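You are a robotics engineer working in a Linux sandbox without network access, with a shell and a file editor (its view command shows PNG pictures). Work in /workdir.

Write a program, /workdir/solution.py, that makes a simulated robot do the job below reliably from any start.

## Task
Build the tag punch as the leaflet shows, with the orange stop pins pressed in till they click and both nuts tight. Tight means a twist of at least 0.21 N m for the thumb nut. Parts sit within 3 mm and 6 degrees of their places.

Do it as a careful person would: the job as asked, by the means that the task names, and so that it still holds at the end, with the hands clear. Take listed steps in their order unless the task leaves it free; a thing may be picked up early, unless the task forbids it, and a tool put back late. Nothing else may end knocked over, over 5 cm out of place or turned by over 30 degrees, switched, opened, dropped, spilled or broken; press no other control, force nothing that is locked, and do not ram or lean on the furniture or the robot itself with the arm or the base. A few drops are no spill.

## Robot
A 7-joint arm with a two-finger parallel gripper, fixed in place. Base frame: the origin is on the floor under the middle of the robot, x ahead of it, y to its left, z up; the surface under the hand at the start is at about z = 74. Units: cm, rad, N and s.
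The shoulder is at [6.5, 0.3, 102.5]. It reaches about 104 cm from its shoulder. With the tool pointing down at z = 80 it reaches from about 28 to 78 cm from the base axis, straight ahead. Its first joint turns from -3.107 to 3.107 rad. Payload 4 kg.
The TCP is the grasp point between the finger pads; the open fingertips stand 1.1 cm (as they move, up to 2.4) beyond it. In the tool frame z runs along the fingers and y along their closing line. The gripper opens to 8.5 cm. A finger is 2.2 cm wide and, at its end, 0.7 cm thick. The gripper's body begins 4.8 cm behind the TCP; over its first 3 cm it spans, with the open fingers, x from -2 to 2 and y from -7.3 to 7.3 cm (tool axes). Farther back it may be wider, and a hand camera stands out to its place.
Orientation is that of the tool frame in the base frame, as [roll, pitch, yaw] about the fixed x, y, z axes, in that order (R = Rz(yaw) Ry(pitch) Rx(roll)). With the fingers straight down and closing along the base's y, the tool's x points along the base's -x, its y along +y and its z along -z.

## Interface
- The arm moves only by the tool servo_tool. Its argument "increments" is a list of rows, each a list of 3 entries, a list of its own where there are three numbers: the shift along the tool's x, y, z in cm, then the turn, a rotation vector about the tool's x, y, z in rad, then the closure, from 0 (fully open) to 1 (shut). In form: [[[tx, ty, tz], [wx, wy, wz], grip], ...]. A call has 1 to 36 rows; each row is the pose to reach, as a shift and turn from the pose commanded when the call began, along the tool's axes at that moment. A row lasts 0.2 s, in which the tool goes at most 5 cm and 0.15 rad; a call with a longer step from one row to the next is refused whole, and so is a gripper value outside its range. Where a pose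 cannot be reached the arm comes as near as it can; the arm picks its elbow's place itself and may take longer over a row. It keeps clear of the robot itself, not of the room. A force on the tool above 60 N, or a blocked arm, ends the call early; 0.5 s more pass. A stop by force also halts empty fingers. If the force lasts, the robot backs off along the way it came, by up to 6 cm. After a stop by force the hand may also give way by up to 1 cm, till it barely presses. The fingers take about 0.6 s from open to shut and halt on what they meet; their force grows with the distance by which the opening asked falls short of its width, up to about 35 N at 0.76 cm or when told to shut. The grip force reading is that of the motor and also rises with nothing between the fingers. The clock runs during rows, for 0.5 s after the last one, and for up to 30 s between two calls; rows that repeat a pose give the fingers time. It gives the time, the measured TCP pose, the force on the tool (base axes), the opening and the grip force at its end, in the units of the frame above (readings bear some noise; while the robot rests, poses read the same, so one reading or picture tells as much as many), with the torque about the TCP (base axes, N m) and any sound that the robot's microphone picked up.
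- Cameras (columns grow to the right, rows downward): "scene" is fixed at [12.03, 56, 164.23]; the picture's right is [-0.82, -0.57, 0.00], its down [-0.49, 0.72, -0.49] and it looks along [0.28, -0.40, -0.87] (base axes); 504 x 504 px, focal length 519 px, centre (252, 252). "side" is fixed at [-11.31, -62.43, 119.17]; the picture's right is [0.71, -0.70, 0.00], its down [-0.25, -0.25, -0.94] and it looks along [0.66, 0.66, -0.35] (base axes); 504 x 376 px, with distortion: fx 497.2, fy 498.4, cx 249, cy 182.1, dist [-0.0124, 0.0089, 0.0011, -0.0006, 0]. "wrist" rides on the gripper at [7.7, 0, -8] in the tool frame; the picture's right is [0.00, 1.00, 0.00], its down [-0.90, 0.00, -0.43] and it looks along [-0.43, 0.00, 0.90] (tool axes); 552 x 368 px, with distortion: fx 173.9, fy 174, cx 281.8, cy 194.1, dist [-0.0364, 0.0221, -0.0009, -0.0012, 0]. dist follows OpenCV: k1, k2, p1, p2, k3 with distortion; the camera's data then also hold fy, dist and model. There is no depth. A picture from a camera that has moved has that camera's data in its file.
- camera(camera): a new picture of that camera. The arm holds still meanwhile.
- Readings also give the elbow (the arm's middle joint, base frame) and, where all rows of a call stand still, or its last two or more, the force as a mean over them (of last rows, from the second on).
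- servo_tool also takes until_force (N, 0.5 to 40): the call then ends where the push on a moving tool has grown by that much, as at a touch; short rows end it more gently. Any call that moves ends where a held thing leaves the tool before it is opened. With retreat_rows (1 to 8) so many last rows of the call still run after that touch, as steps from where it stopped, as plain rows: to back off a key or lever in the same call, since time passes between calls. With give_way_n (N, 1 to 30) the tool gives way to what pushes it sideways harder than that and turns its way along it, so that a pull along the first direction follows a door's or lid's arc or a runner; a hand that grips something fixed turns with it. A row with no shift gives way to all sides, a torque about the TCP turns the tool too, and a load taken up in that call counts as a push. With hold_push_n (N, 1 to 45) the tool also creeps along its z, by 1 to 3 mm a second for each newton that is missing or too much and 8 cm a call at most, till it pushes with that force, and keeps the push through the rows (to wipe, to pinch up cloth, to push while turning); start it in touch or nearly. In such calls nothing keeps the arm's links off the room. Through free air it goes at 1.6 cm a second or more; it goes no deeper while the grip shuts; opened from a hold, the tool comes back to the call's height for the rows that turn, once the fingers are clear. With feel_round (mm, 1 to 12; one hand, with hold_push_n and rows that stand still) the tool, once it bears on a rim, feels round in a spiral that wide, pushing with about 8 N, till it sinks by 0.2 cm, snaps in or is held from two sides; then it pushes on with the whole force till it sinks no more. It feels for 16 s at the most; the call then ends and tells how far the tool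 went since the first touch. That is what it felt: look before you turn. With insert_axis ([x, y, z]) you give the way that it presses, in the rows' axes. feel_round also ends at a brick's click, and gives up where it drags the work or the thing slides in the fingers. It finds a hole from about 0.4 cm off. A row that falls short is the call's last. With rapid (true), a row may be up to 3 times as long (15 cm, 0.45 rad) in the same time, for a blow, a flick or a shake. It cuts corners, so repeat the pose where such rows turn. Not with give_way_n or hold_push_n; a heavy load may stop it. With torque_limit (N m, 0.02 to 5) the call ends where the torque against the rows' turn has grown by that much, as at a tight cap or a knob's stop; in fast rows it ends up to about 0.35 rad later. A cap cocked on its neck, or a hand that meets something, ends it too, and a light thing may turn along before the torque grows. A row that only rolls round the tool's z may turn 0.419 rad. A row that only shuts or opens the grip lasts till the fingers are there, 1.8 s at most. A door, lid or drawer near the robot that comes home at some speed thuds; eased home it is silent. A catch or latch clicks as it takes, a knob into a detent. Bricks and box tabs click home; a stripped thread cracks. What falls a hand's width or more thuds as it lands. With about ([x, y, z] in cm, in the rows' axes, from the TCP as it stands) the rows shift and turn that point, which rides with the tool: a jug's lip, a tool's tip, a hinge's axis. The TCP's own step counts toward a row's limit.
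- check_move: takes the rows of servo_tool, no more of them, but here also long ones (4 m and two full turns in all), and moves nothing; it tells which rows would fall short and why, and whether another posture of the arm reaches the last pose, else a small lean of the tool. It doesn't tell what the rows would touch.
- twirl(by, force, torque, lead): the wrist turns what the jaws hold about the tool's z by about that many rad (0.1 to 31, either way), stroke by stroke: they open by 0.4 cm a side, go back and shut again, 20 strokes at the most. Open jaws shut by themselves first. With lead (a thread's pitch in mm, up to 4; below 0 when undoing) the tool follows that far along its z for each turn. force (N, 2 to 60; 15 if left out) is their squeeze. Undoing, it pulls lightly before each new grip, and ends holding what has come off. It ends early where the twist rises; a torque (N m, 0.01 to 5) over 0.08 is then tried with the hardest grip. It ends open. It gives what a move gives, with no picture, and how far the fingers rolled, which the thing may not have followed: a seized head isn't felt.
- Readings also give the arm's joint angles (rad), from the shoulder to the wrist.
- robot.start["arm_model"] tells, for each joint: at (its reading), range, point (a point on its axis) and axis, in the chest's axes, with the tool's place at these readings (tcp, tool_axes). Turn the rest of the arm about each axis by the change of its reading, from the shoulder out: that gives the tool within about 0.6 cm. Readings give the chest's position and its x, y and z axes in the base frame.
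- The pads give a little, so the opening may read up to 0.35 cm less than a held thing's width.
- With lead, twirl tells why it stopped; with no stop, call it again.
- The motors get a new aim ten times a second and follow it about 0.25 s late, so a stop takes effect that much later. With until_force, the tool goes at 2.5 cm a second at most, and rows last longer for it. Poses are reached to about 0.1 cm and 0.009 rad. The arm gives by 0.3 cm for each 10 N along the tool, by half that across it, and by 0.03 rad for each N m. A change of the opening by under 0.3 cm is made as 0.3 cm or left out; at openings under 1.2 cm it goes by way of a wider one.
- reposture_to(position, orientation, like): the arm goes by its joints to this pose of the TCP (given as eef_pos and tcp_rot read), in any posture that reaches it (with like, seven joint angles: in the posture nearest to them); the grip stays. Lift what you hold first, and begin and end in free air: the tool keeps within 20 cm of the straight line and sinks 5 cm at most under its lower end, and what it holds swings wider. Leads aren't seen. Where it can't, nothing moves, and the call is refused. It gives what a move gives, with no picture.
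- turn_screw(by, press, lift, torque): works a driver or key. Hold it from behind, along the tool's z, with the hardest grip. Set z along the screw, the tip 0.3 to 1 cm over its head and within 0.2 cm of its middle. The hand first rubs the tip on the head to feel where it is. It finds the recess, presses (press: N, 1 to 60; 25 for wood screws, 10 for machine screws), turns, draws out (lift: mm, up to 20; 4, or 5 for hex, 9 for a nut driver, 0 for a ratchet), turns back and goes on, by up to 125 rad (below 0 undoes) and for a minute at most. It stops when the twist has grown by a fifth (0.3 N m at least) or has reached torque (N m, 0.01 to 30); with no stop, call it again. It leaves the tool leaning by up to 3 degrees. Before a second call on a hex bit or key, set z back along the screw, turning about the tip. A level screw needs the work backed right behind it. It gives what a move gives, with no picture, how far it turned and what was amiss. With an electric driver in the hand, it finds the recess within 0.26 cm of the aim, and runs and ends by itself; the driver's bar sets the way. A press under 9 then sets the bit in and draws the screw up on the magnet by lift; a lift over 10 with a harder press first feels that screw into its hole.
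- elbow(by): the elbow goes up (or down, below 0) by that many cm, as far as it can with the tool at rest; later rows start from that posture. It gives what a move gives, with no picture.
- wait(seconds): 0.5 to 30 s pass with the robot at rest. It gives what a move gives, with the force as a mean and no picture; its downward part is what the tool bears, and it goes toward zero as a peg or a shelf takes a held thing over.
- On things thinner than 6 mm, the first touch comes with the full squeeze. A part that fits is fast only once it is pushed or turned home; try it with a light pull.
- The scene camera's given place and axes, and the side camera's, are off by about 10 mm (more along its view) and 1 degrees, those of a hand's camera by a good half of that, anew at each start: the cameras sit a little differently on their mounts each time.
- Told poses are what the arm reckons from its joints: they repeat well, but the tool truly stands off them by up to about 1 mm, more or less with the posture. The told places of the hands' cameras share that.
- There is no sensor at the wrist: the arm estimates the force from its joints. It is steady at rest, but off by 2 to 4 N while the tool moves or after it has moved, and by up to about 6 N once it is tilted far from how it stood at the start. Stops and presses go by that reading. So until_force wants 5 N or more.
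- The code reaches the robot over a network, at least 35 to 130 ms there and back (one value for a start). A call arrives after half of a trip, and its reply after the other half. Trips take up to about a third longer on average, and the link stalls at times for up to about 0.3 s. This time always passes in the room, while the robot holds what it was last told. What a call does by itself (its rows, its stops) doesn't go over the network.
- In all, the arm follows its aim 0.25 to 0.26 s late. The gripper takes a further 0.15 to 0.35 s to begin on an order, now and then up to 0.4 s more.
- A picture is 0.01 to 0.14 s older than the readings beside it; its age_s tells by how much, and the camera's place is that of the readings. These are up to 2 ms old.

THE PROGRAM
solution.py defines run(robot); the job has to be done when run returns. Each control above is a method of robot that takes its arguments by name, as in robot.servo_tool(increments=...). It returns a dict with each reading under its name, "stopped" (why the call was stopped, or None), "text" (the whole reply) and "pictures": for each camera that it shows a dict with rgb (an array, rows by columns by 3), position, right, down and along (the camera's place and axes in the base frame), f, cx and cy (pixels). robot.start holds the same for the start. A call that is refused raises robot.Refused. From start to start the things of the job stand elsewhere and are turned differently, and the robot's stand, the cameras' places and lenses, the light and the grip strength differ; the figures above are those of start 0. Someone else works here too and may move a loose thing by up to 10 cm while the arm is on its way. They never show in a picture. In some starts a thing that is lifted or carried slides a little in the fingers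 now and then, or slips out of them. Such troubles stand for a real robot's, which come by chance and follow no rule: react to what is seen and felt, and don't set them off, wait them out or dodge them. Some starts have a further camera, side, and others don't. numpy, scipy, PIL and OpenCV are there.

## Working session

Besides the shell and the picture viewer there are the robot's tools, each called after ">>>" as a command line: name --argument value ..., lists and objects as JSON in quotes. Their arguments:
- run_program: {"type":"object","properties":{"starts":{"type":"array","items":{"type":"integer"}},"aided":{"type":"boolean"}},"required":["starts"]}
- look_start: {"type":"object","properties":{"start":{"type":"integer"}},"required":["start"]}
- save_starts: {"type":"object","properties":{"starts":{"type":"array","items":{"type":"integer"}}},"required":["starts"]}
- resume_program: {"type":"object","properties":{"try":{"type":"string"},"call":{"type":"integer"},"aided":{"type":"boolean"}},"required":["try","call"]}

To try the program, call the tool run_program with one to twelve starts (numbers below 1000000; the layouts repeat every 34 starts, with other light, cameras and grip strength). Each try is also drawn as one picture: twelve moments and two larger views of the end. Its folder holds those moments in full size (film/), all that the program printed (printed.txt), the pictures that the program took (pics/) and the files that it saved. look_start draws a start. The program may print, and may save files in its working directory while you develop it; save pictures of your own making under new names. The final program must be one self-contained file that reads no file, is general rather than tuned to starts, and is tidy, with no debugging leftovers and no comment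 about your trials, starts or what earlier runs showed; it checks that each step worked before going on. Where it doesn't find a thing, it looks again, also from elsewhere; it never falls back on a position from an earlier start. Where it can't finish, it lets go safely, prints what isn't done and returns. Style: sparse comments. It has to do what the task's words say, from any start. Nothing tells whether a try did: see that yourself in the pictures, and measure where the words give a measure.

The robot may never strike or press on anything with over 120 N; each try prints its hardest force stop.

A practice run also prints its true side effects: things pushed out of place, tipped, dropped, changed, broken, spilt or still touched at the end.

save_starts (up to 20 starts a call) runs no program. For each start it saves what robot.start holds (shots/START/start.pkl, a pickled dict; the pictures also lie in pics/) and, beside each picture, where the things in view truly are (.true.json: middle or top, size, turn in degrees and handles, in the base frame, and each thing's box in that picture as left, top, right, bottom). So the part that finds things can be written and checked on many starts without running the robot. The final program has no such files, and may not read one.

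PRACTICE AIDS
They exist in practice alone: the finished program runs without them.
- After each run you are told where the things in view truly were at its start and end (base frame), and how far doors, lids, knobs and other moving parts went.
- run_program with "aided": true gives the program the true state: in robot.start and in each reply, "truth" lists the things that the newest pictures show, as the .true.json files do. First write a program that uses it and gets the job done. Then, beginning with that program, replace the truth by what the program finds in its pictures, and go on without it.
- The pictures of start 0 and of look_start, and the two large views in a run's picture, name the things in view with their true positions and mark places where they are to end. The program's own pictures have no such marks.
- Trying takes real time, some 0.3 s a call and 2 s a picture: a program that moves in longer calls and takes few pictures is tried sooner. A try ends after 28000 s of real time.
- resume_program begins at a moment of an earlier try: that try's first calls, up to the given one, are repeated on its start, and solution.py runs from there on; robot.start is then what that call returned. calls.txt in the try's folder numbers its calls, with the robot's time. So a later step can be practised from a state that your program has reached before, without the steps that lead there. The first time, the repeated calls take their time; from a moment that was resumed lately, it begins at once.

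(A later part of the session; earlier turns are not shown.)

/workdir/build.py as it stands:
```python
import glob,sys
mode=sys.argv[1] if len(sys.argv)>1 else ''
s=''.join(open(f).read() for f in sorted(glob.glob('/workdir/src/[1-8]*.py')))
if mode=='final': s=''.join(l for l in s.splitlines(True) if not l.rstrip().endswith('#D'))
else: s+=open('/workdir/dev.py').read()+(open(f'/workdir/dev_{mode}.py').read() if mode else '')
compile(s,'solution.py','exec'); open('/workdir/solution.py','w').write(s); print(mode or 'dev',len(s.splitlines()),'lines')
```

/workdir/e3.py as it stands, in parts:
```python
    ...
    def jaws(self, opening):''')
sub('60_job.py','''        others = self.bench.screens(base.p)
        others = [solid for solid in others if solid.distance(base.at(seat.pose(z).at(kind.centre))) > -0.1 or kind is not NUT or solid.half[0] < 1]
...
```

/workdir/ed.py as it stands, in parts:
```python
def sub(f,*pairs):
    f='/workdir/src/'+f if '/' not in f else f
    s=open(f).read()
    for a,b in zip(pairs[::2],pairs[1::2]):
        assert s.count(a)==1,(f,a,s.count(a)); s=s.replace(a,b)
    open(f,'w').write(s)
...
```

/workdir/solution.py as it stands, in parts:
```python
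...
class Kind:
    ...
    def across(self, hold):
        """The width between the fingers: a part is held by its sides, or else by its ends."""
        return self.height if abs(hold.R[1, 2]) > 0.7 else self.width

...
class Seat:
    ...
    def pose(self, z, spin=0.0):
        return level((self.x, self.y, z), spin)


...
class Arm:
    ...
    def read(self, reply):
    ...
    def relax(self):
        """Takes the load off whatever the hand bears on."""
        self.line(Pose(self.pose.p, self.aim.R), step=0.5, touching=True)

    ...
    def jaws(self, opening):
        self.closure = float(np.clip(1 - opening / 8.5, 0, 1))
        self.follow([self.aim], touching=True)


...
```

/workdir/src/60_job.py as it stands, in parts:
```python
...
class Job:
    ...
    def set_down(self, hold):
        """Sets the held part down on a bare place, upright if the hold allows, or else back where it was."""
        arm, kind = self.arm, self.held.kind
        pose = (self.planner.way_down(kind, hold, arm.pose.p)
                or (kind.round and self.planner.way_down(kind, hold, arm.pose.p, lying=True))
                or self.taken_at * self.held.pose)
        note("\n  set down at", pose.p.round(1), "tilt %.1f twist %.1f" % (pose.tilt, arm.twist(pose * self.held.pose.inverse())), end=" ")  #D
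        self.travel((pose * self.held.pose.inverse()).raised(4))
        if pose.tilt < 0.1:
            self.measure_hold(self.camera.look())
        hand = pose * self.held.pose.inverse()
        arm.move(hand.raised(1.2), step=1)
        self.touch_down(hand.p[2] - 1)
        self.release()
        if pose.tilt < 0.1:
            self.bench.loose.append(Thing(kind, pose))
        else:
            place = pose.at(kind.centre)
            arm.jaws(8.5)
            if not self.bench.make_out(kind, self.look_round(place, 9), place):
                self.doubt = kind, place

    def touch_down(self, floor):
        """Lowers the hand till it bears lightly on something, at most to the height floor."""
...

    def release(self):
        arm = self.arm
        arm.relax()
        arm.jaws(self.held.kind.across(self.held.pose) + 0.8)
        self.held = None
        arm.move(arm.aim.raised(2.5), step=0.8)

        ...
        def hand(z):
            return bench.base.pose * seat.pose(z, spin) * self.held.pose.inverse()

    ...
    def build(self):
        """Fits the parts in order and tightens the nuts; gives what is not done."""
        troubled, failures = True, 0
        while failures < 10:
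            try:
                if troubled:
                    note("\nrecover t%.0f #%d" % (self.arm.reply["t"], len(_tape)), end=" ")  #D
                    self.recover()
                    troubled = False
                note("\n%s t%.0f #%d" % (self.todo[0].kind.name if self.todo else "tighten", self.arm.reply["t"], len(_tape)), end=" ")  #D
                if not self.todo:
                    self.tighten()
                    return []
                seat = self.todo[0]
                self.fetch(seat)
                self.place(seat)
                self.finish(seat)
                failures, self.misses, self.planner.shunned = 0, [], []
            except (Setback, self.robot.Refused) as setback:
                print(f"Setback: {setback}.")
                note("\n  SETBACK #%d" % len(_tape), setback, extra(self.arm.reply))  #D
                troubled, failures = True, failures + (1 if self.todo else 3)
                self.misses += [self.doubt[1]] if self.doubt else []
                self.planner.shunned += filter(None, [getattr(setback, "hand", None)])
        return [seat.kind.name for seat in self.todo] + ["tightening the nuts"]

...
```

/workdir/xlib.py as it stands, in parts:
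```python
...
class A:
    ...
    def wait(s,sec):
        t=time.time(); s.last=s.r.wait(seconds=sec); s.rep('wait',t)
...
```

```bash
cd /workdir; cat src/10_geometry.py src/15_parts.py
```

```text
"""Builds the tag punch: finds the parts with the hand camera, then fits them in the leaflet's order."""
from dataclasses import dataclass
from functools import cached_property

import cv2
import numpy as np
from scipy.spatial.transform import Rotation

TABLE = 74.0
UP = np.array([0.0, 0.0, 1.0])


class Setback(Exception):
    """A step did not work out; the text says what was seen or felt."""

    def __init__(self, text, hand=None):
        super().__init__(text)
        self.hand = hand  # the pose that the hand could not get to, if that was the trouble


# ---------------------------------------------------------------- geometry

def wrap(angle):
    return (angle + np.pi) % (2 * np.pi) - np.pi


def turn(vector):
    return cv2.Rodrigues(np.asarray(vector, float))[0]


def turn_of(matrix):
    return Rotation.from_matrix(matrix).as_rotvec()


def unit(vector):
    return vector / np.maximum(np.linalg.norm(vector, axis=-1, keepdims=True), 1e-9)


def flat(angle):
    return np.array([np.cos(angle), np.sin(angle), 0.0])


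def apart(a, b):
    return float(np.hypot(a[0] - b[0], a[1] - b[1]))


def score_of(entry):
    return entry[0]


class Pose:
    def __init__(self, p=(0, 0, 0), R=None):
        self.p = np.array(p, float)
        self.R = np.eye(3) if R is None else np.array(R, float)

    def __mul__(self, other):
        return Pose(self.at(other.p), self.R @ other.R)

    def at(self, points):
        return np.asarray(points, float) @ self.R.T + self.p

    def local(self, points):
        return (np.asarray(points, float) - self.p) @ self.R

    def inverse(self):
        return Pose(-self.p @ self.R, self.R.T)

    def moved(self, shift):
        return Pose(self.p + shift, self.R)

    def raised(self, by):
        return self.moved(by * UP)

    @property
    def yaw(self):
        return float(np.arctan2(self.R[1, 0], self.R[0, 0]))

    @property
    def tilt(self):
        return float(np.arccos(np.clip(abs(self.R[2, 2]), 0, 1)))


def angle_between(a, b):
    return float(np.arccos(np.clip((np.trace(a.R.T @ b.R) - 1) / 2, -1, 1)))


def level(p, yaw=0.0):
    return Pose(p, turn(yaw * UP))


def between(a, b, step):
    spin = turn_of(a.R.T @ b.R)
    n = int(max(1, np.ceil(np.linalg.norm(b.p - a.p) / step), np.ceil(np.linalg.norm(spin) / 0.14)))
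    return [Pose(a.p + (b.p - a.p) * k / n, a.R @ turn(spin * k / n)) for k in range(1, n + 1)]


def hand_axes(heading, lean=0.0):
    """Fingers down, the camera on the side of heading; lean swings the fingers toward that side."""
    return turn(heading * UP) @ np.diag([1.0, -1.0, -1.0]) @ turn([0, lean, 0])


@dataclass
class Solid:
    """A box, or a drum about its z axis."""
    frame: Pose
    half: np.ndarray
    round: bool = False

    def placed(self, pose):
        return Solid(pose * self.frame, self.half, self.round)

    def distance(self, points):
        d = np.abs(self.frame.local(points))
        if self.round:
            d = np.stack([np.hypot(d[..., 0], d[..., 1]) - self.half[0], d[..., 2] - self.half[2]], -1)
        else:
            d = d - self.half
        return np.linalg.norm(np.maximum(d, 0), axis=-1) + np.minimum(d.max(-1), 0)

    def entry(self, points, eye, swell):
        """How much of the way from eye to each point lies before the solid."""
        half, origin = self.half + swell, self.frame.local(eye)
        ray = self.frame.local(points) - origin
        ray[np.abs(ray) < 1e-9] = 1e-9
        a, b = (-half - origin) / ray, (half - origin) / ray
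        enter, leave = np.minimum(a, b).max(1), np.maximum(a, b).min(1)
        if self.round:
            square = (ray[:, :2] ** 2).sum(1)
            middle = -(ray[:, :2] @ origin[:2]) / square
            chord = np.sqrt(np.maximum(middle ** 2 - (origin[:2] @ origin[:2] - half[0] ** 2) / square, 0))
            enter, leave = np.maximum(enter, middle - chord), np.minimum(leave, middle + chord)
        return np.where((enter < leave) & (leave > 0), enter, 1.0)

    def skin(self, spacing):
        """Points spread over the surface."""
        counts = np.ceil(2 * self.half / spacing).astype(int) + 1
        if self.round:
            counts[:2] = max(counts[0], 5)
        grid = np.stack(np.meshgrid(*[np.linspace(-1, 1, n) for n in counts]), -1).reshape(-1, 3)
        grid = grid[np.abs(grid).max(1) > 0.999]
        if self.round:
            grid[:, :2] = unit(grid[:, :2]) * np.abs(grid[:, :2]).max(1, keepdims=True)
        return self.frame.at(grid * self.half)


def box(x, y, z):
    spans = np.sort(np.array([x, y, z], float))
    return Solid(Pose(spans.mean(1)), np.diff(spans).ravel() / 2)


def drum(radius, low, high, x=0.0, y=0.0):
    return Solid(Pose((x, y, (low + high) / 2)), np.array([radius, radius, (high - low) / 2]), True)


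def lowest(solids, pose):
    """The height of the lowest corner of these solids when their frame is at pose."""
    return min(pose.at(solid.frame.p)[2] - np.abs(pose.R[2] @ solid.frame.R) @ solid.half for solid in solids)


def free_way(points, eye, solids, swell):
    way = np.ones(len(points))
    for solid in solids:
        way = np.minimum(way, solid.entry(points, eye, swell))
    return way


def hidden(points, eye, solids, swell):
    return free_way(points, eye, solids, swell) < 1


def finger_reach(opening):
    """How far the fingertips stand beyond the TCP; they swing on a parallel linkage."""
    return float(np.sqrt(5.715 ** 2 - (opening / 2 - 0.5) ** 2) - 3.27)


def finger_solids(opening):
    tip, gap = finger_reach(opening), opening / 2
    solids = [box((-1.95, 1.95), (-7.2, 7.2), (-10.4, -5.2))]
    for s in (-1, 1):
        solids += [box((-1.1, 1.1), (s * gap, s * (gap + 0.72)), (tip - 3.8, tip)),
                   box((-0.8, 0.8), (s * gap, s * (gap + 1.35)), (tip - 3.8, tip - 0.5)),
                   box((-1.5, 1.5), (s * gap, s * (gap + 3.2)), (tip - 5.2, tip - 3.7)),
                   box((-1.95, 1.95), (s * min(gap, 1.0), s * min(gap + 4.5, 7.4)), (tip - 7.6, tip - 5.0))]
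    return solids


HAND_BODY = [drum(3.9, -16, -10.2), drum(4.7, -34, -16), box((-5.6, -1.9), (-1.8, 1.8), (-12.6, -8.6)),
             box((6.4, 10.1), (-1.6, 1.6), (-12, -8.2)), box((3.7, 6.5), (-0.8, 0.8), (-12.5, -10)),
             box((3.7, 8.3), (-4.7, 4.7), (-17.6, -13.3))]


# ---------------------------------------------------------------- the parts

def circle(x, y, z, radius):
    a = np.linspace(0, 2 * np.pi, int(14 + 16 * radius), endpoint=False)
    return (np.c_[x + radius * np.cos(a), y + radius * np.sin(a), z + 0 * a], np.c_[-np.sin(a), np.cos(a), 0 * a])


def stroke(a, b):
    a, b = np.array(a, float), np.array(b, float)
    n = int(np.ceil(np.linalg.norm(b - a) / 0.35))
    return a + np.outer((np.arange(n) + 0.5) / n, b - a), np.tile(unit(b - a), (n, 1))


@dataclass(eq=False)
class Kind:
    """A part's shape, from the middle of its underside. The first solid is the one that is gripped."""
    name: str
    colour: str
    solids: list
    holes: list = ()
    plain: bool = False  # top and sides look alike, so that only the outline shows well
    stand: float = 0.0  # height of the rack or block that it is laid out on
    grip: float = 0.15  # height of the fingertips above its underside
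    squeeze: float = 9.0
    slope: float = 0.0

    def __post_init__(self):
        self.body = self.solids[0]
        self.round = self.body.round
        self.width = 2 * self.body.half[1]
        self.centre = self.body.frame.p
        self.height = self.centre[2] + self.body.half[2]
        self.reversible = len(self.solids) == 1
        self.flip = Pose(2 * self.centre, turn([np.pi, 0, 0]))

    def lying(self, yaw=0.0):
        """The pose of a round part on its side, its middle over the origin. A punch leans on its tip."""
        return level(self.width / 2 * UP, yaw) * Pose(R=turn([0, np.pi / 2 - self.slope, 0])) * Pose(-self.centre)

    def across(self, hold):
        """The width between the fingers: a part is held by its sides, or else by its ends."""
        return self.height if abs(hold.R[1, 2]) > 0.7 else self.width

    def edges(self, eye):
        """Points and tangents of the edges that show best from eye, in the part's own frame."""
        side = 1 if eye[2] > self.centre[2] else -1
        face = self.centre[2] + side * self.body.half[2]
        sidelong = self.round and abs(unit(eye - self.centre)[2]) < 0.55
        curves = [circle(x, y, face, radius) for x, y, radius in self.holes if not sidelong]
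        for solid in self.solids:
            (x, y, z), (a, b, c) = solid.frame.p, solid.half
            near, far = z + side * c, z - side * c
            if solid.round:
                toward = np.arctan2(eye[1] - y, eye[0] - x)
                spread = np.arccos(min(1.0, a / max(apart(eye, (x, y)), 1e-6)))
                points, tangents = circle(x, y, near, a)
                facing = (points - (x, y, near)) @ flat(toward) > a * np.cos(spread)
                rim = facing != (side * (eye[2] - near) > 0) if sidelong else slice(None)
                curves.append((points[rim], tangents[rim]))
                if self.plain or c > 3 * a or sidelong:
                    flanks = [np.array([x, y, 0]) + a * flat(toward + s * spread) for s in (-1, 1)]
                    curves += [stroke(p + near * UP, p + far * UP) for p in flanks if spread > 0.5]
                    curves.append((points[facing] + (far - near) * UP, tangents[facing]))
            else:
                corners = np.array([(a, b), (-a, b), (-a, -b), (a, -b), (a, b)]) + (x, y)
                facing = [eye[1] > y + b, eye[0] < x - a, eye[1] < y - b, eye[0] > x + a]
                for p, q, faces in zip(corners, corners[1:], facing):
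                    at = far if self.plain and faces else near
                    curves.append(stroke((*p, at), (*q, at)))
        points, tangents = (np.vstack(part) for part in zip(*curves))
        shown = ~hidden(points, eye, self.solids, -0.03)
        return points[shown], tangents[shown]


POSTS = (-7.8, 7.8)
POCKETS = (-4.2, 0.0, 4.2)
PIN_HOLES = ((-4.0, 3.7), (4.0, 3.7))
BASE_TOP, POST_TOP, NUT_TIGHT, STUD_TOP = 2.2, 9.9, 10.35, 12.15
LEAD = 0.125


def ring(name, colour, radius, height, bore, **more):
    return Kind(name, colour, [drum(radius, 0, height)], [(0, 0, bore)], **more)


def plate(name, colour, height, bore=None, **more):
    holes = [(x, 0, 0.64) for x in POSTS] + [(x, 0, bore) for x in POCKETS if bore]
    return Kind(name, colour, [box((-9.7, 9.7), (-2, 2), (0, height))], holes, stand=1.2, **more)


BASE = Kind("base", "other", [box((-10, 10), (-4.0, 5.2), (0, BASE_TOP))]
            + [drum(0.6, BASE_TOP, POST_TOP - 0.25, x) for x in POSTS]
            + [drum(0.29, STUD_TOP - 0.1, STUD_TOP, x) for x in POSTS],
            [(x, 0, 0.84) for x in POCKETS] + [(x, y, 0.33) for x, y in PIN_HOLES])
STUDS = [drum(0.4, POST_TOP - 0.25, STUD_TOP, x) for x in POSTS]
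BUTTON = Kind("die button", "black", [drum(0.79, 0.03, 1.76)], [(0, 0, 0.37)], plain=True, grip=0.75)
COLLAR = ring("spacer collar", "yellow", 1.17, 0.8, 0.67, grip=0.12)
SPRING = Kind("rubber spring", "red", [drum(1.38, 0.15, 2.3)], [(0, 0, 0.62)], plain=True, grip=0.5, squeeze=0.65)
WASHER = ring("washer", "grey", 1.17, 0.4, 0.46, stand=1.1, grip=-0.25)
NUT = ring("thumb nut", "yellow", 1.46, 1.5, 0.47, grip=0.3)
PIN = Kind("stop pin", "orange", [drum(0.69, 0.8, 2.6), drum(0.28, 0, 0.8)], plain=True, stand=3.6, grip=1.25)
SHANK = Kind("stop pin's shank", "grey", [drum(0.15, 0, 0.8)])
PUNCH = Kind("hole punch", "grey", [drum(0.62, 3.9, 4.75), drum(0.25, 0, 3.9)], grip=3.95, slope=0.097)
# On its side the polished punch mirrors the table, so that only its upper part shows.
GLINT = Kind("hole punch", "grey", [drum(0.46, 3.9, 4.75), drum(0.18, 0, 3.9)])
DIE_PLATE = plate("die plate", "grey", 0.8, 0.86)
STRIPPER = plate("stripper plate", "yellow", 0.8, 0.36)
PUNCH_PLATE = plate("punch plate", "black", 0.8, 0.32, plain=True)
HEAD_PLATE = plate("head plate", "blue", 1.2, grip=0.3)
BLOCK = Kind("pin block", "timber", [box((-11.1, 11.1), (-2.2, 2.2), (0, 4.4))])
STAND = Kind("washer stand", "timber", [box((-5, 5), (-1, 1), (0, 0.4))]
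             + [box((x - 0.7, x + 0.7), (-1.8, 1.8), (0, 1.1)) for x in (-3, 3)])
HOLDERS = {PIN: BLOCK, WASHER: STAND}
NESTS = {BLOCK: (-9, -4.5, 0, 4.5, 9), STAND: (-3, 3)}
LEAFLET = Kind("leaflet", "white", [box((-21, 21), (0, 29.7), (-0.3, 0))])


@dataclass(eq=False)
class Thing:
    kind: Kind
    pose: Pose
    views: tuple = ()  # the close pictures in which it was made out, if it had to be searched for

    @property
    def solids(self):
        return [solid.placed(self.pose) for solid in self.kind.solids]

    @property
    def middle(self):
        return self.pose.at(self.kind.centre)

    @property
    def fallen(self):
        return self.kind.round and self.pose.R[2, 2] < 0.999

    @property
    def faint(self):
        return self.kind is PUNCH and self.pose.tilt > 1

    @property
    def rolling(self):
        """Whether it lies on its side on the bare table, its x axis pointing down."""
        return self.pose.R[2, 0] < -0.99 and abs(self.middle[2] - TABLE - self.kind.width / 2) < 0.04


@dataclass(eq=False)
class Seat:
    """A part's place in the base's frame."""
    kind: Kind
    x: float
    y: float
    z: float
    gates: tuple  # heights at which it may catch on its way down
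    catch: float  # how far off it may be and still go in
    drop: float = 0.0  # the last of the way, where the fingers cannot follow

    def pose(self, z, spin=0.0):
        return level((self.x, self.y, z), spin)


ON_POSTS = (STUD_TOP, POST_TOP)
SEATS = [*[Seat(BUTTON, x, 0, 1.2, (BASE_TOP,), 0.05, 0.42) for x in POCKETS],
         *[Seat(PIN, x, y, 1.4, (BASE_TOP,), 0.09) for x, y in PIN_HOLES],
         Seat(DIE_PLATE, 0, 0, 2.2, (*ON_POSTS, 3.0), 0.08),
         *[Seat(COLLAR, x, 0, 3.0, ON_POSTS, 0.1, 2.1) for x in POSTS],
         Seat(STRIPPER, 0, 0, 3.8, ON_POSTS, 0.08),
         *[Seat(SPRING, x, 0, 4.6, ON_POSTS, 0.1, 0.15) for x in POSTS],
         Seat(PUNCH_PLATE, 0, 0, 7.0, ON_POSTS, 0.08),
         *[Seat(PUNCH, x, 0, 4.0, (7.8, 4.6), 0.08, 0.1) for x in POCKETS],
         Seat(HEAD_PLATE, 0, 0, 8.8, ON_POSTS, 0.08),
         *[Seat(WASHER, x, 0, 10.0, (STUD_TOP,), 0.1, 0.45) for x in POSTS],
         *[Seat(NUT, x, 0, 11.07, (STUD_TOP,), 0.1) for x in POSTS]]
```

```bash
cd /workdir; cat ed.py; cp -r src bak/src_037; python3 - <<'E'
from ed import *
sub('60_job.py','''        self.touch_down(hand.p[2] - 1)
        self.release()
        if pose.tilt < 0.1:''','''        self.touch_down(hand.p[2] - 1)
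        self.release(settle=True)
        if pose.tilt < 0.1:''',
'''    def release(self):
        arm = self.arm
        arm.relax()
        arm.jaws(self.held.kind.across(self.held.pose) + 0.8)
''','''    def release(self, settle=False):
        """Lets go. With settle, the fingers first stay close round the part till it is at rest."""
        arm, width = self.arm, self.held.kind.across(self.held.pose)
        arm.relax()
        if settle:
            arm.jaws(width + 0.2)
            arm.read(self.robot.wait(seconds=1))
        arm.jaws(width + 0.8)
''',
'while failures < 10:','while failures < 15:')
E
python3 build.py; grep -n "settle" solution.py
```

```text
def sub(f,*pairs):
    f='/workdir/src/'+f if '/' not in f else f
    s=open(f).read()
    for a,b in zip(pairs[::2],pairs[1::2]):
        assert s.count(a)==1,(f,a,s.count(a)); s=s.replace(a,b)
    open(f,'w').write(s)
def cut(f,a,b,new):
    f='/workdir/src/'+f
    s=open(f).read(); i=s.index(a); j=s.index(b,i) if b else len(s)
    open(f,'w').write(s[:i]+new+s[j:])
dev 1976 lines
875:def settle(kind, pose, views, others):
1032:                    pose, support = settle(kind, pose, views, self.screens(pose.p))
1481:        # Close pictures of the base from several sides also settle how the camera sits on the hand.
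1674:        self.release(settle=True)
1694:    def release(self, settle=False):
1695:        """Lets go. With settle, the fingers first stay close round the part till it is at rest."""
1698:        if settle:
```

```bash
cd /workdir; cat src/30_vision.py src/40_plan.py
```

```text
# ---------------------------------------------------------------- pictures

class Camera:
    """The hand camera; mount is how it really sits, against its told place."""

    def __init__(self, robot, arm):
        self.robot, self.arm = robot, arm
        self.mount = Pose()
        self.hands = []

    @property
    def to_hand(self):
        """The hand as seen from the camera's told place: a mean, since each pose reading bears some noise."""
        return Pose(np.mean([hand.p for hand in self.hands], 0), squared(np.mean([hand.R for hand in self.hands], 0)))

    def look(self):
        picture = self.robot.camera(camera="wrist")["pictures"]["wrist"]
        self.hands.append(told_place(picture).inverse() * self.arm.pose)
        return View(picture, self, self.arm.opening)


def squared(matrix):
    u, _, vt = np.linalg.svd(matrix)
    return u @ vt


def told_place(picture):
    return Pose(picture["position"], squared(np.array([picture["right"], picture["down"], picture["along"]]).T))


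def sample(layer, pixels, smooth=cv2.INTER_LINEAR):
    return cv2.remap(layer, pixels.astype(np.float32), None, smooth)


class View:
    def __init__(self, picture, camera, opening):
        self.camera = camera
        # Blur mixes light, not pixel values, so edges are found in linear light.
        self.light = cv2.GaussianBlur((np.asarray(picture["rgb"], np.float32) / 255) ** 2.2, (0, 0), 0.5)
        self.told = told_place(picture)
        self.hand = self.told * camera.to_hand
        self.fingers = [solid.placed(self.hand) for solid in finger_solids(opening)]
        self.focus = np.array([picture["f"], picture.get("fy", picture["f"])])
        self.centre = np.array([picture["cx"], picture["cy"]]) - 0.5
        self.dist = np.array(picture.get("dist", np.zeros(5)), float)

    @property
    def eye(self):
        return self.told * self.camera.mount

    @cached_property
    def colours(self):
        return colour_layers(self.light)

    def pixels(self, local):
        depth = np.maximum(local[..., 2], 1e-3)
        x, y = np.clip(local[..., 0] / depth, -3, 3), np.clip(local[..., 1] / depth, -3, 3)
        k1, k2, p1, p2 = self.dist[:4]
        r = x * x + y * y
        bulge = 1 + k1 * r + k2 * r * r
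        return np.stack([x * bulge + 2 * p1 * x * y + p2 * (r + 2 * x * x),
                         y * bulge + p1 * (r + 2 * y * y) + 2 * p2 * x * y], -1) * self.focus + self.centre

    def project(self, points):
        return self.pixels(self.eye.local(points))

    def inside(self, pixels, border=2):
        return ((pixels > border) & (pixels < np.array(self.light.shape[1::-1]) - 1 - border)).all(-1)

    def shade(self, pixels, colour):
        return sample(self.colours[colour], pixels) / np.float32(255)

    def clear_of(self, solids, covers=()):
        """A layer that is 1 where neither the fingers nor these solids show; the covers may hide them."""
        height, width = self.light.shape[:2]
        pixels = np.stack(np.meshgrid(np.arange(1.5, width, 4), np.arange(1.5, height, 4)), -1)
        rays = np.dstack([(pixels - self.centre) / self.focus, np.ones(pixels.shape[:2])])
        ends = self.eye.at(200 * rays).reshape(-1, 3)
        clear = free_way(ends, self.eye.p, self.fingers + list(solids), 0.3) >= free_way(ends, self.eye.p, covers, 0)
        clear = cv2.resize(clear.reshape(pixels.shape[:2]).astype(np.float32), (width, height))
        return cv2.erode((clear > 0.9).astype(np.float32), np.ones((5, 5)))

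    def edges(self, kind, pose, others):
        """The visible edge points of a part, and their normals in the picture."""
        if kind is PUNCH and pose.tilt > 1:
            kind, pose = GLINT, pose.raised(0.16)
        eye = self.eye.p
        points, tangents = kind.edges(pose.local(eye))
        points, tangents = pose.at(points), tangents @ pose.R.T
        pixels = self.project(points)
        shown = self.inside(pixels, 5) & ~hidden(points, eye, self.fingers, 0.1) & ~hidden(points, eye, others, -0.02)
        along = unit(self.project(points + 0.01 * tangents) - pixels)
        return points[shown], (along[:, ::-1] * (1, -1))[shown]

    def nearest_edges(self, pixels, normals, reach):
        """Offsets along the normals to the best edge within reach, and its contrast."""
        steps = np.arange(-reach - 1, reach + 1.01, 0.25)
        profile = sample(self.light, pixels[:, None] + steps[:, None] * normals[:, None], cv2.INTER_CUBIC)
        profile *= 116 / (np.abs(profile).mean(1, keepdims=True) + 0.004) ** 0.55
        slope = np.linalg.norm(profile[:, 4:] - profile[:, :-4], axis=2)
        before, here, after, offsets = slope[:, :-4], slope[:, 2:-2], slope[:, 4:], steps[4:-4]
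        peaks = here * (here >= slope[:, 1:-3]) * (here >= slope[:, 3:-1])
        best = np.arange(len(pixels)), np.argmax(np.sqrt(peaks) * np.exp(-0.5 * (offsets / reach) ** 2), 1)
        bend = np.minimum(before[best] - 2 * here[best] + after[best], -1e-6)
        return offsets[best[1]] + 0.5 * np.clip(0.5 * (before[best] - after[best]) / bend, -1, 1), peaks[best]


def nudged(pose, step):
    return pose * Pose(step[:3], turn(step[3:6]))


def align(kind, pose, views, spans, others=()):
    """Shifts a part, by up to these spans on its own axes, to where its edges match the pictures best."""
    steps = [np.linspace(-span, span, 2 * int(span / 0.1) + 1) for span in spans]
    shifts = np.stack(np.meshgrid(*steps), -1).reshape(-1, 3) @ pose.R.T
    score = np.zeros(len(shifts))
    for view in views:
        points, normals = view.edges(kind, pose, others)
        if len(points):
            pixels = view.project(points + shifts[:, None])
            ahead, behind = (255 * sample(view.light, pixels + by * normals) ** (1 / 2.2) for by in (0.7, -0.7))
            score += np.sqrt(np.minimum(np.linalg.norm(ahead - behind, axis=2), 60)).sum(1)
    return pose.moved(shifts[np.argmax(score)])


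def likeness(kind, pose, views, others):
    """The share of the part's body that shows its colour."""
    points = pose.at(kind.centre + 0.7 * (kind.body.skin(0.8) - kind.centre))
    shades = []
    for view in views:
        pixels = view.project(points)
        shown = view.inside(pixels) & ~hidden(points, view.eye.p, view.fingers + others, -0.02)
        shades += list(view.shade(pixels[None], kind.colour)[0, shown])
    return float(np.mean(shades)) if shades else 0.0


def fit(kind, pose, views, slack, others=(), reaches=(3, 2, 1.5, 1.5), pivot=(0, 0, 0), calibrate=False):
    """Fits a part's edges to the pictures. slack is how far it may shift and turn about pivot, on its own axes.

    Gives the pose and the share of its edges that the pictures bear out."""
    camera, hinge = views[0].camera, Pose(pivot)
    scale = np.r_[slack, [1.0] * 3 + [0.03] * 3 if calibrate else []]
    start, mount, state, support = pose * hinge, camera.mount, np.zeros(len(scale)), 0.0

    def poses(x):
        x = x * scale
        return nudged(start, x) * hinge.inverse(), nudged(mount, x[6:]) if calibrate else mount

    for reach in reaches:
        pose, camera.mount = poses(state)
        varied = [poses(state + 1e-3 * axis) for axis in np.eye(len(scale))]
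        rows = []
        for view in views:
            points, normals = view.edges(kind, pose, others)
            if len(points):
                pixels, own = view.project(points), pose.local(points)
                slopes = [((view.pixels((view.told * m).local(p.at(own))) - pixels) * normals).sum(1) / 1e-3
                          for p, m in varied]
                rows.append(np.column_stack([*view.nearest_edges(pixels, normals, reach), *slopes]))
        if sum(map(len, rows)) < 8:
            return pose, 0.0
        rows = np.vstack(rows)
        offsets, contrast, slopes = rows[:, 0], rows[:, 1], rows[:, 2:]
        step = np.zeros(len(scale))
        for _ in range(6):
            miss = offsets - slopes @ step
            weight = np.clip((contrast - 5) / 25, 0, 1) / (1 + (miss / (reach / 5)) ** 2) / 0.4 ** 2
            step = np.linalg.solve(slopes.T * weight @ slopes + np.eye(len(scale)), slopes.T * weight @ offsets - state)
        state = state + step
        support = float(np.mean((np.abs(offsets - slopes @ step) < 0.7) & (contrast > 9)))
    pose, camera.mount = poses(state)
    return pose, support


# ---------------------------------------------------------------- finding things by colour

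HUES = {"green": (195, 250, 0.04), "yellow": (254, 298, 0.08), "wood": (298, 323, 0.07),
        "orange": (318, 345, 0.11), "red": (343, 375, 0.14), "blue": (100, 165, 0.10)}


def ramp(value, low, high):
    return np.clip((value - low) / (high - low), 0, 1)


def colour_layers(light):
    """How much each pixel is of each colour. The green table top serves as the reference."""
    red, green, blue = light.transpose(2, 0, 1)
    mat = (green > 1.35 * red) & (green > 1.2 * blue) & (green > 0.04)
    reference = np.median(light[mat], 0) if mat.mean() > 0.01 else np.array([0.16, 0.3, 0.19])
    # A bright exposure flattens the highlights, and so shifts their hue; they are drawn out again.
    light = light * (1 + 1.5 * max(reference[1] - 0.42, 0) * ramp(light, 0.55, 1) ** 2)
    red, green, blue = (((light + 0.002) / reference * (0.52, 1, 0.63)) ** (1 / 2.2)).transpose(2, 0, 1)
    total = red + green + blue
    a, b = (red - green) / total, (blue - green) / total
    hue, strength = np.degrees(np.arctan2(b, a)), np.hypot(a, b)
    layers = {name: ((hue - low) % 360 < high - low) * ramp(strength, 0.7 * least, 1.3 * least)
              for name, (low, high, least) in HUES.items()}
    layers["grey"] = ramp(strength, 0.075, 0.04) * ramp(total, 1.8, 2.3)
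    layers["other"] = 1 - layers["green"]
    layers["timber"] = layers["wood"] + 0.5 * layers["yellow"]
    layers["white"] = ramp(strength, 0.06, 0.04) * ramp(total, 2.6, 3.2)
    layers["black"] = ramp(strength, 0.2, 0.14) * ramp(total + 5 * np.minimum(strength, 0.08), 2.45, 1.85)
    return {name: np.round(255 * layer).astype(np.uint8) for name, layer in layers.items()}


def distinct(kind, found):
    """Of these finds, each a score and a pose, those that are not in the place of an earlier one."""
    kept = []
    for entry in found:
        if all(apart(entry[1].at(kind.centre), other[1].at(kind.centre)) > 0.6 * kind.width for other in kept):
            kept.append(entry)
    return kept


class Plan:
    """Pictures laid over one another, as maps of a level above the table."""

    def __init__(self, views, middle, span, step, screens=(), covers=()):
        self.step = step
        steps = np.arange(-span, span, step)
        self.cells = np.stack(np.meshgrid(middle[0] + steps, middle[1] + steps, [TABLE]), -1)[:, :, 0]
        self.views = [(view, view.clear_of(screens, covers)) for view in views]

    def layer(self, colour, height):
        """The share of the pictures that show this colour at each place, and the places that are seen at all."""
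        total, weights = np.zeros((2, *self.cells.shape[:2]), np.float32)
        coarse = cv2.resize(self.cells, None, fx=0.25, fy=0.25) + height * UP
        for view, clear in self.views:
            sight = view.eye.p - coarse
            sharp = (sight[..., 2] / np.linalg.norm(sight, axis=2) ** 2) ** 2
            pixels, sharp = (cv2.resize(x.astype(np.float32), total.shape[::-1]) for x in (view.project(coarse), sharp))
            weight = sample(clear, pixels) * sharp
            total += weight * view.shade(pixels, colour)
            weights += weight
        return total / np.maximum(weights, 1e-9), (weights > 1e-6).astype(np.float32)

    def stencil(self, solids, reach):
        """The distance of nearby cells from the outline of these solids, seen from above."""
        n = int(reach / self.step)
        grid = np.stack(np.meshgrid(*[np.arange(-n, n + 1) * self.step] * 2, [0.0]), -1)[:, :, 0]
        return np.min([solid.distance(grid + solid.frame.p[2] * UP) for solid in solids], 0)

    def table(self):
        """The outline of the green top. Things on it may cut it into pieces, so gaps are bridged."""
        green = cv2.morphologyEx((self.layer("green", 0)[0] > 0.5).astype(np.uint8), cv2.MORPH_OPEN, np.ones((5, 5)))
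        green = cv2.morphologyEx(green, cv2.MORPH_CLOSE, np.ones((31, 31)))
        count, labels, stats, _ = cv2.connectedComponentsWithStats(green)
        if count < 2:
            raise Setback("the table is not in view")
        return cv2.convexHull(self.cells[labels == 1 + np.argmax(stats[1:, cv2.CC_STAT_AREA])][:, :2].astype(np.float32))

    def mask(self, outline):
        out = np.zeros(self.cells.shape[:2], np.uint8)
        cv2.fillConvexPoly(out, np.round((outline - self.cells[0, 0, :2]) / self.step).astype(np.int32), 1)
        return cv2.dilate(out, np.ones((int(1.5 / self.step) | 1,) * 2)) > 0

    def bare_places(self, outline):
        """Places on the table, each with its distance from the nearest thing or edge."""
        green = cv2.blur(self.layer("green", 0.3)[0], (3, 3))
        free = cv2.distanceTransform(((green > 0.6) & self.mask(outline)).astype(np.uint8), cv2.DIST_L2, 5) * self.step
        return [(place, room) for place, room in zip(self.cells[::8, ::8].reshape(-1, 3), free[::8, ::8].ravel()) if room > 4]

    def under(self, things, margin):
        out = np.zeros(self.cells.shape[:2], bool)
        for thing in things:
            for solid in thing.solids if thing.kind is not LEAFLET else ():
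                column, row = (solid.frame.p - self.cells[0, 0])[:2] / self.step
                n = (np.linalg.norm(solid.half) + margin) / self.step + 2
                near = np.s_[max(int(row - n), 0):max(int(row + n), 0), max(int(column - n), 0):max(int(column + n), 0)]
                out[near] |= solid.distance(self.cells[near] + (solid.frame.p[2] - TABLE) * UP) < margin
        return out

    def match(self, kind, rest):
        """Scores each place for a part that lies like rest, at its best yaw: its colour inside the outline, none around."""
        lying = rest.tilt > 1
        colour, seen = self.layer(kind.colour, rest.at(kind.centre)[2] + (0 if kind.plain or lying else kind.body.half[2]))
        colour += 0.5 * (1 - seen)
        best, yaws = np.full(colour.shape, -1.0), np.zeros(colour.shape)
        for yaw in np.arange(0, 2 * np.pi, 0.13) if lying else [0.0] if kind.round else np.arange(0, np.pi, 0.065):
            solids = [solid.placed(level((0, 0, 0), yaw) * rest) for solid in kind.solids]
            gap = self.stencil(solids, kind.body.half[0] + kind.body.half[1] + (3 if kind.round else 1))
            inside, around = gap < 0, (gap > 0.25) & (gap < 1.1)
            score = cv2.filter2D(colour, -1, (inside / inside.sum() - around / around.sum()).astype(np.float32))
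            yaws[score > best] = yaw
            best = np.maximum(best, score)
        return best, yaws

    def peaks(self, kind, rest, allowed, count):
        """The best matching poses among the allowed places, with their scores."""
        score, yaws = self.match(kind, rest)
        score, found = np.where(allowed, score, -1), []
        for _ in range(count):
            at = np.unravel_index(np.argmax(score), score.shape)
            pose = level(self.cells[at], yaws[at]) * rest
            found.append((float(score[at]), pose))
            score[self.under([Thing(kind, pose)], kind.width / 2 + 0.5)] = -1
        return found

    def patches(self, kind, low, high, count):
        """Where patches of a part's colour and size are, the clearest first. The masks say where to look."""
        rests = [Pose(z * UP) for z in np.arange(-1 if kind is PIN else 0, 13.6, 0.5 if kind.round else 1.0)]
        if kind is PUNCH:
            rests = [Pose(z * UP) for z in np.arange(-3, 7.6, 0.5)]
            rests += [kind.lying().moved((1.9, 0, z)) for z in (0, 0.6, 1.2, 2.2, 4.4, 7.8)]
        found = []
        for rest in rests:
            allowed = low if rest.at(kind.centre)[2] < 6.3 else high
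            if allowed.any():
                found += self.peaks(kind, rest, allowed, count)
        found.sort(key=lambda entry: -entry[0] - 0.15 * entry[1].tilt)
        return distinct(kind, [entry for entry in found if entry[0] > 0.12])[:count]

    def leaflets(self):
        """Likely poses of the white card that leans back from a line on the table."""
        slope = Pose(R=turn([1.05, 0, 0]))
        rows = [(y, self.layer("white", slope.at((0, y, 0))[2])[0]) for y in (0.8, 8, 16, 24)]
        rows.append((-1.5, self.layer("other", 0)[0]))
        n, across = int(30 / self.step), np.arange(-24.5, 25)
        found = []
        for yaw in np.arange(0, 2 * np.pi, 0.06):
            score = 0
            for y, layer in rows:
                kernel = np.zeros((2 * n + 1, 2 * n + 1), np.float32)
                points = level((0, 0, 0), yaw).at([(x, y * (0.5 if y > 0 else 1), 0) for x in across])
                column, row = np.round(points[:, :2] / self.step).astype(int).T + n
                np.add.at(kernel, (row, column), np.where(np.abs(across) < 21, 1 / 42, -1 / 8) if y > 0 else -2 / 50)
                score += cv2.filter2D(layer, -1, kernel, borderType=cv2.BORDER_CONSTANT)
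            at = np.unravel_index(np.argmax(score), score.shape)
            found.append((score[at], level(self.cells[at] + 0.5 * UP, yaw) * slope))
        return [pose for _, pose in sorted(found, key=lambda entry: -entry[0])[:12]]
```

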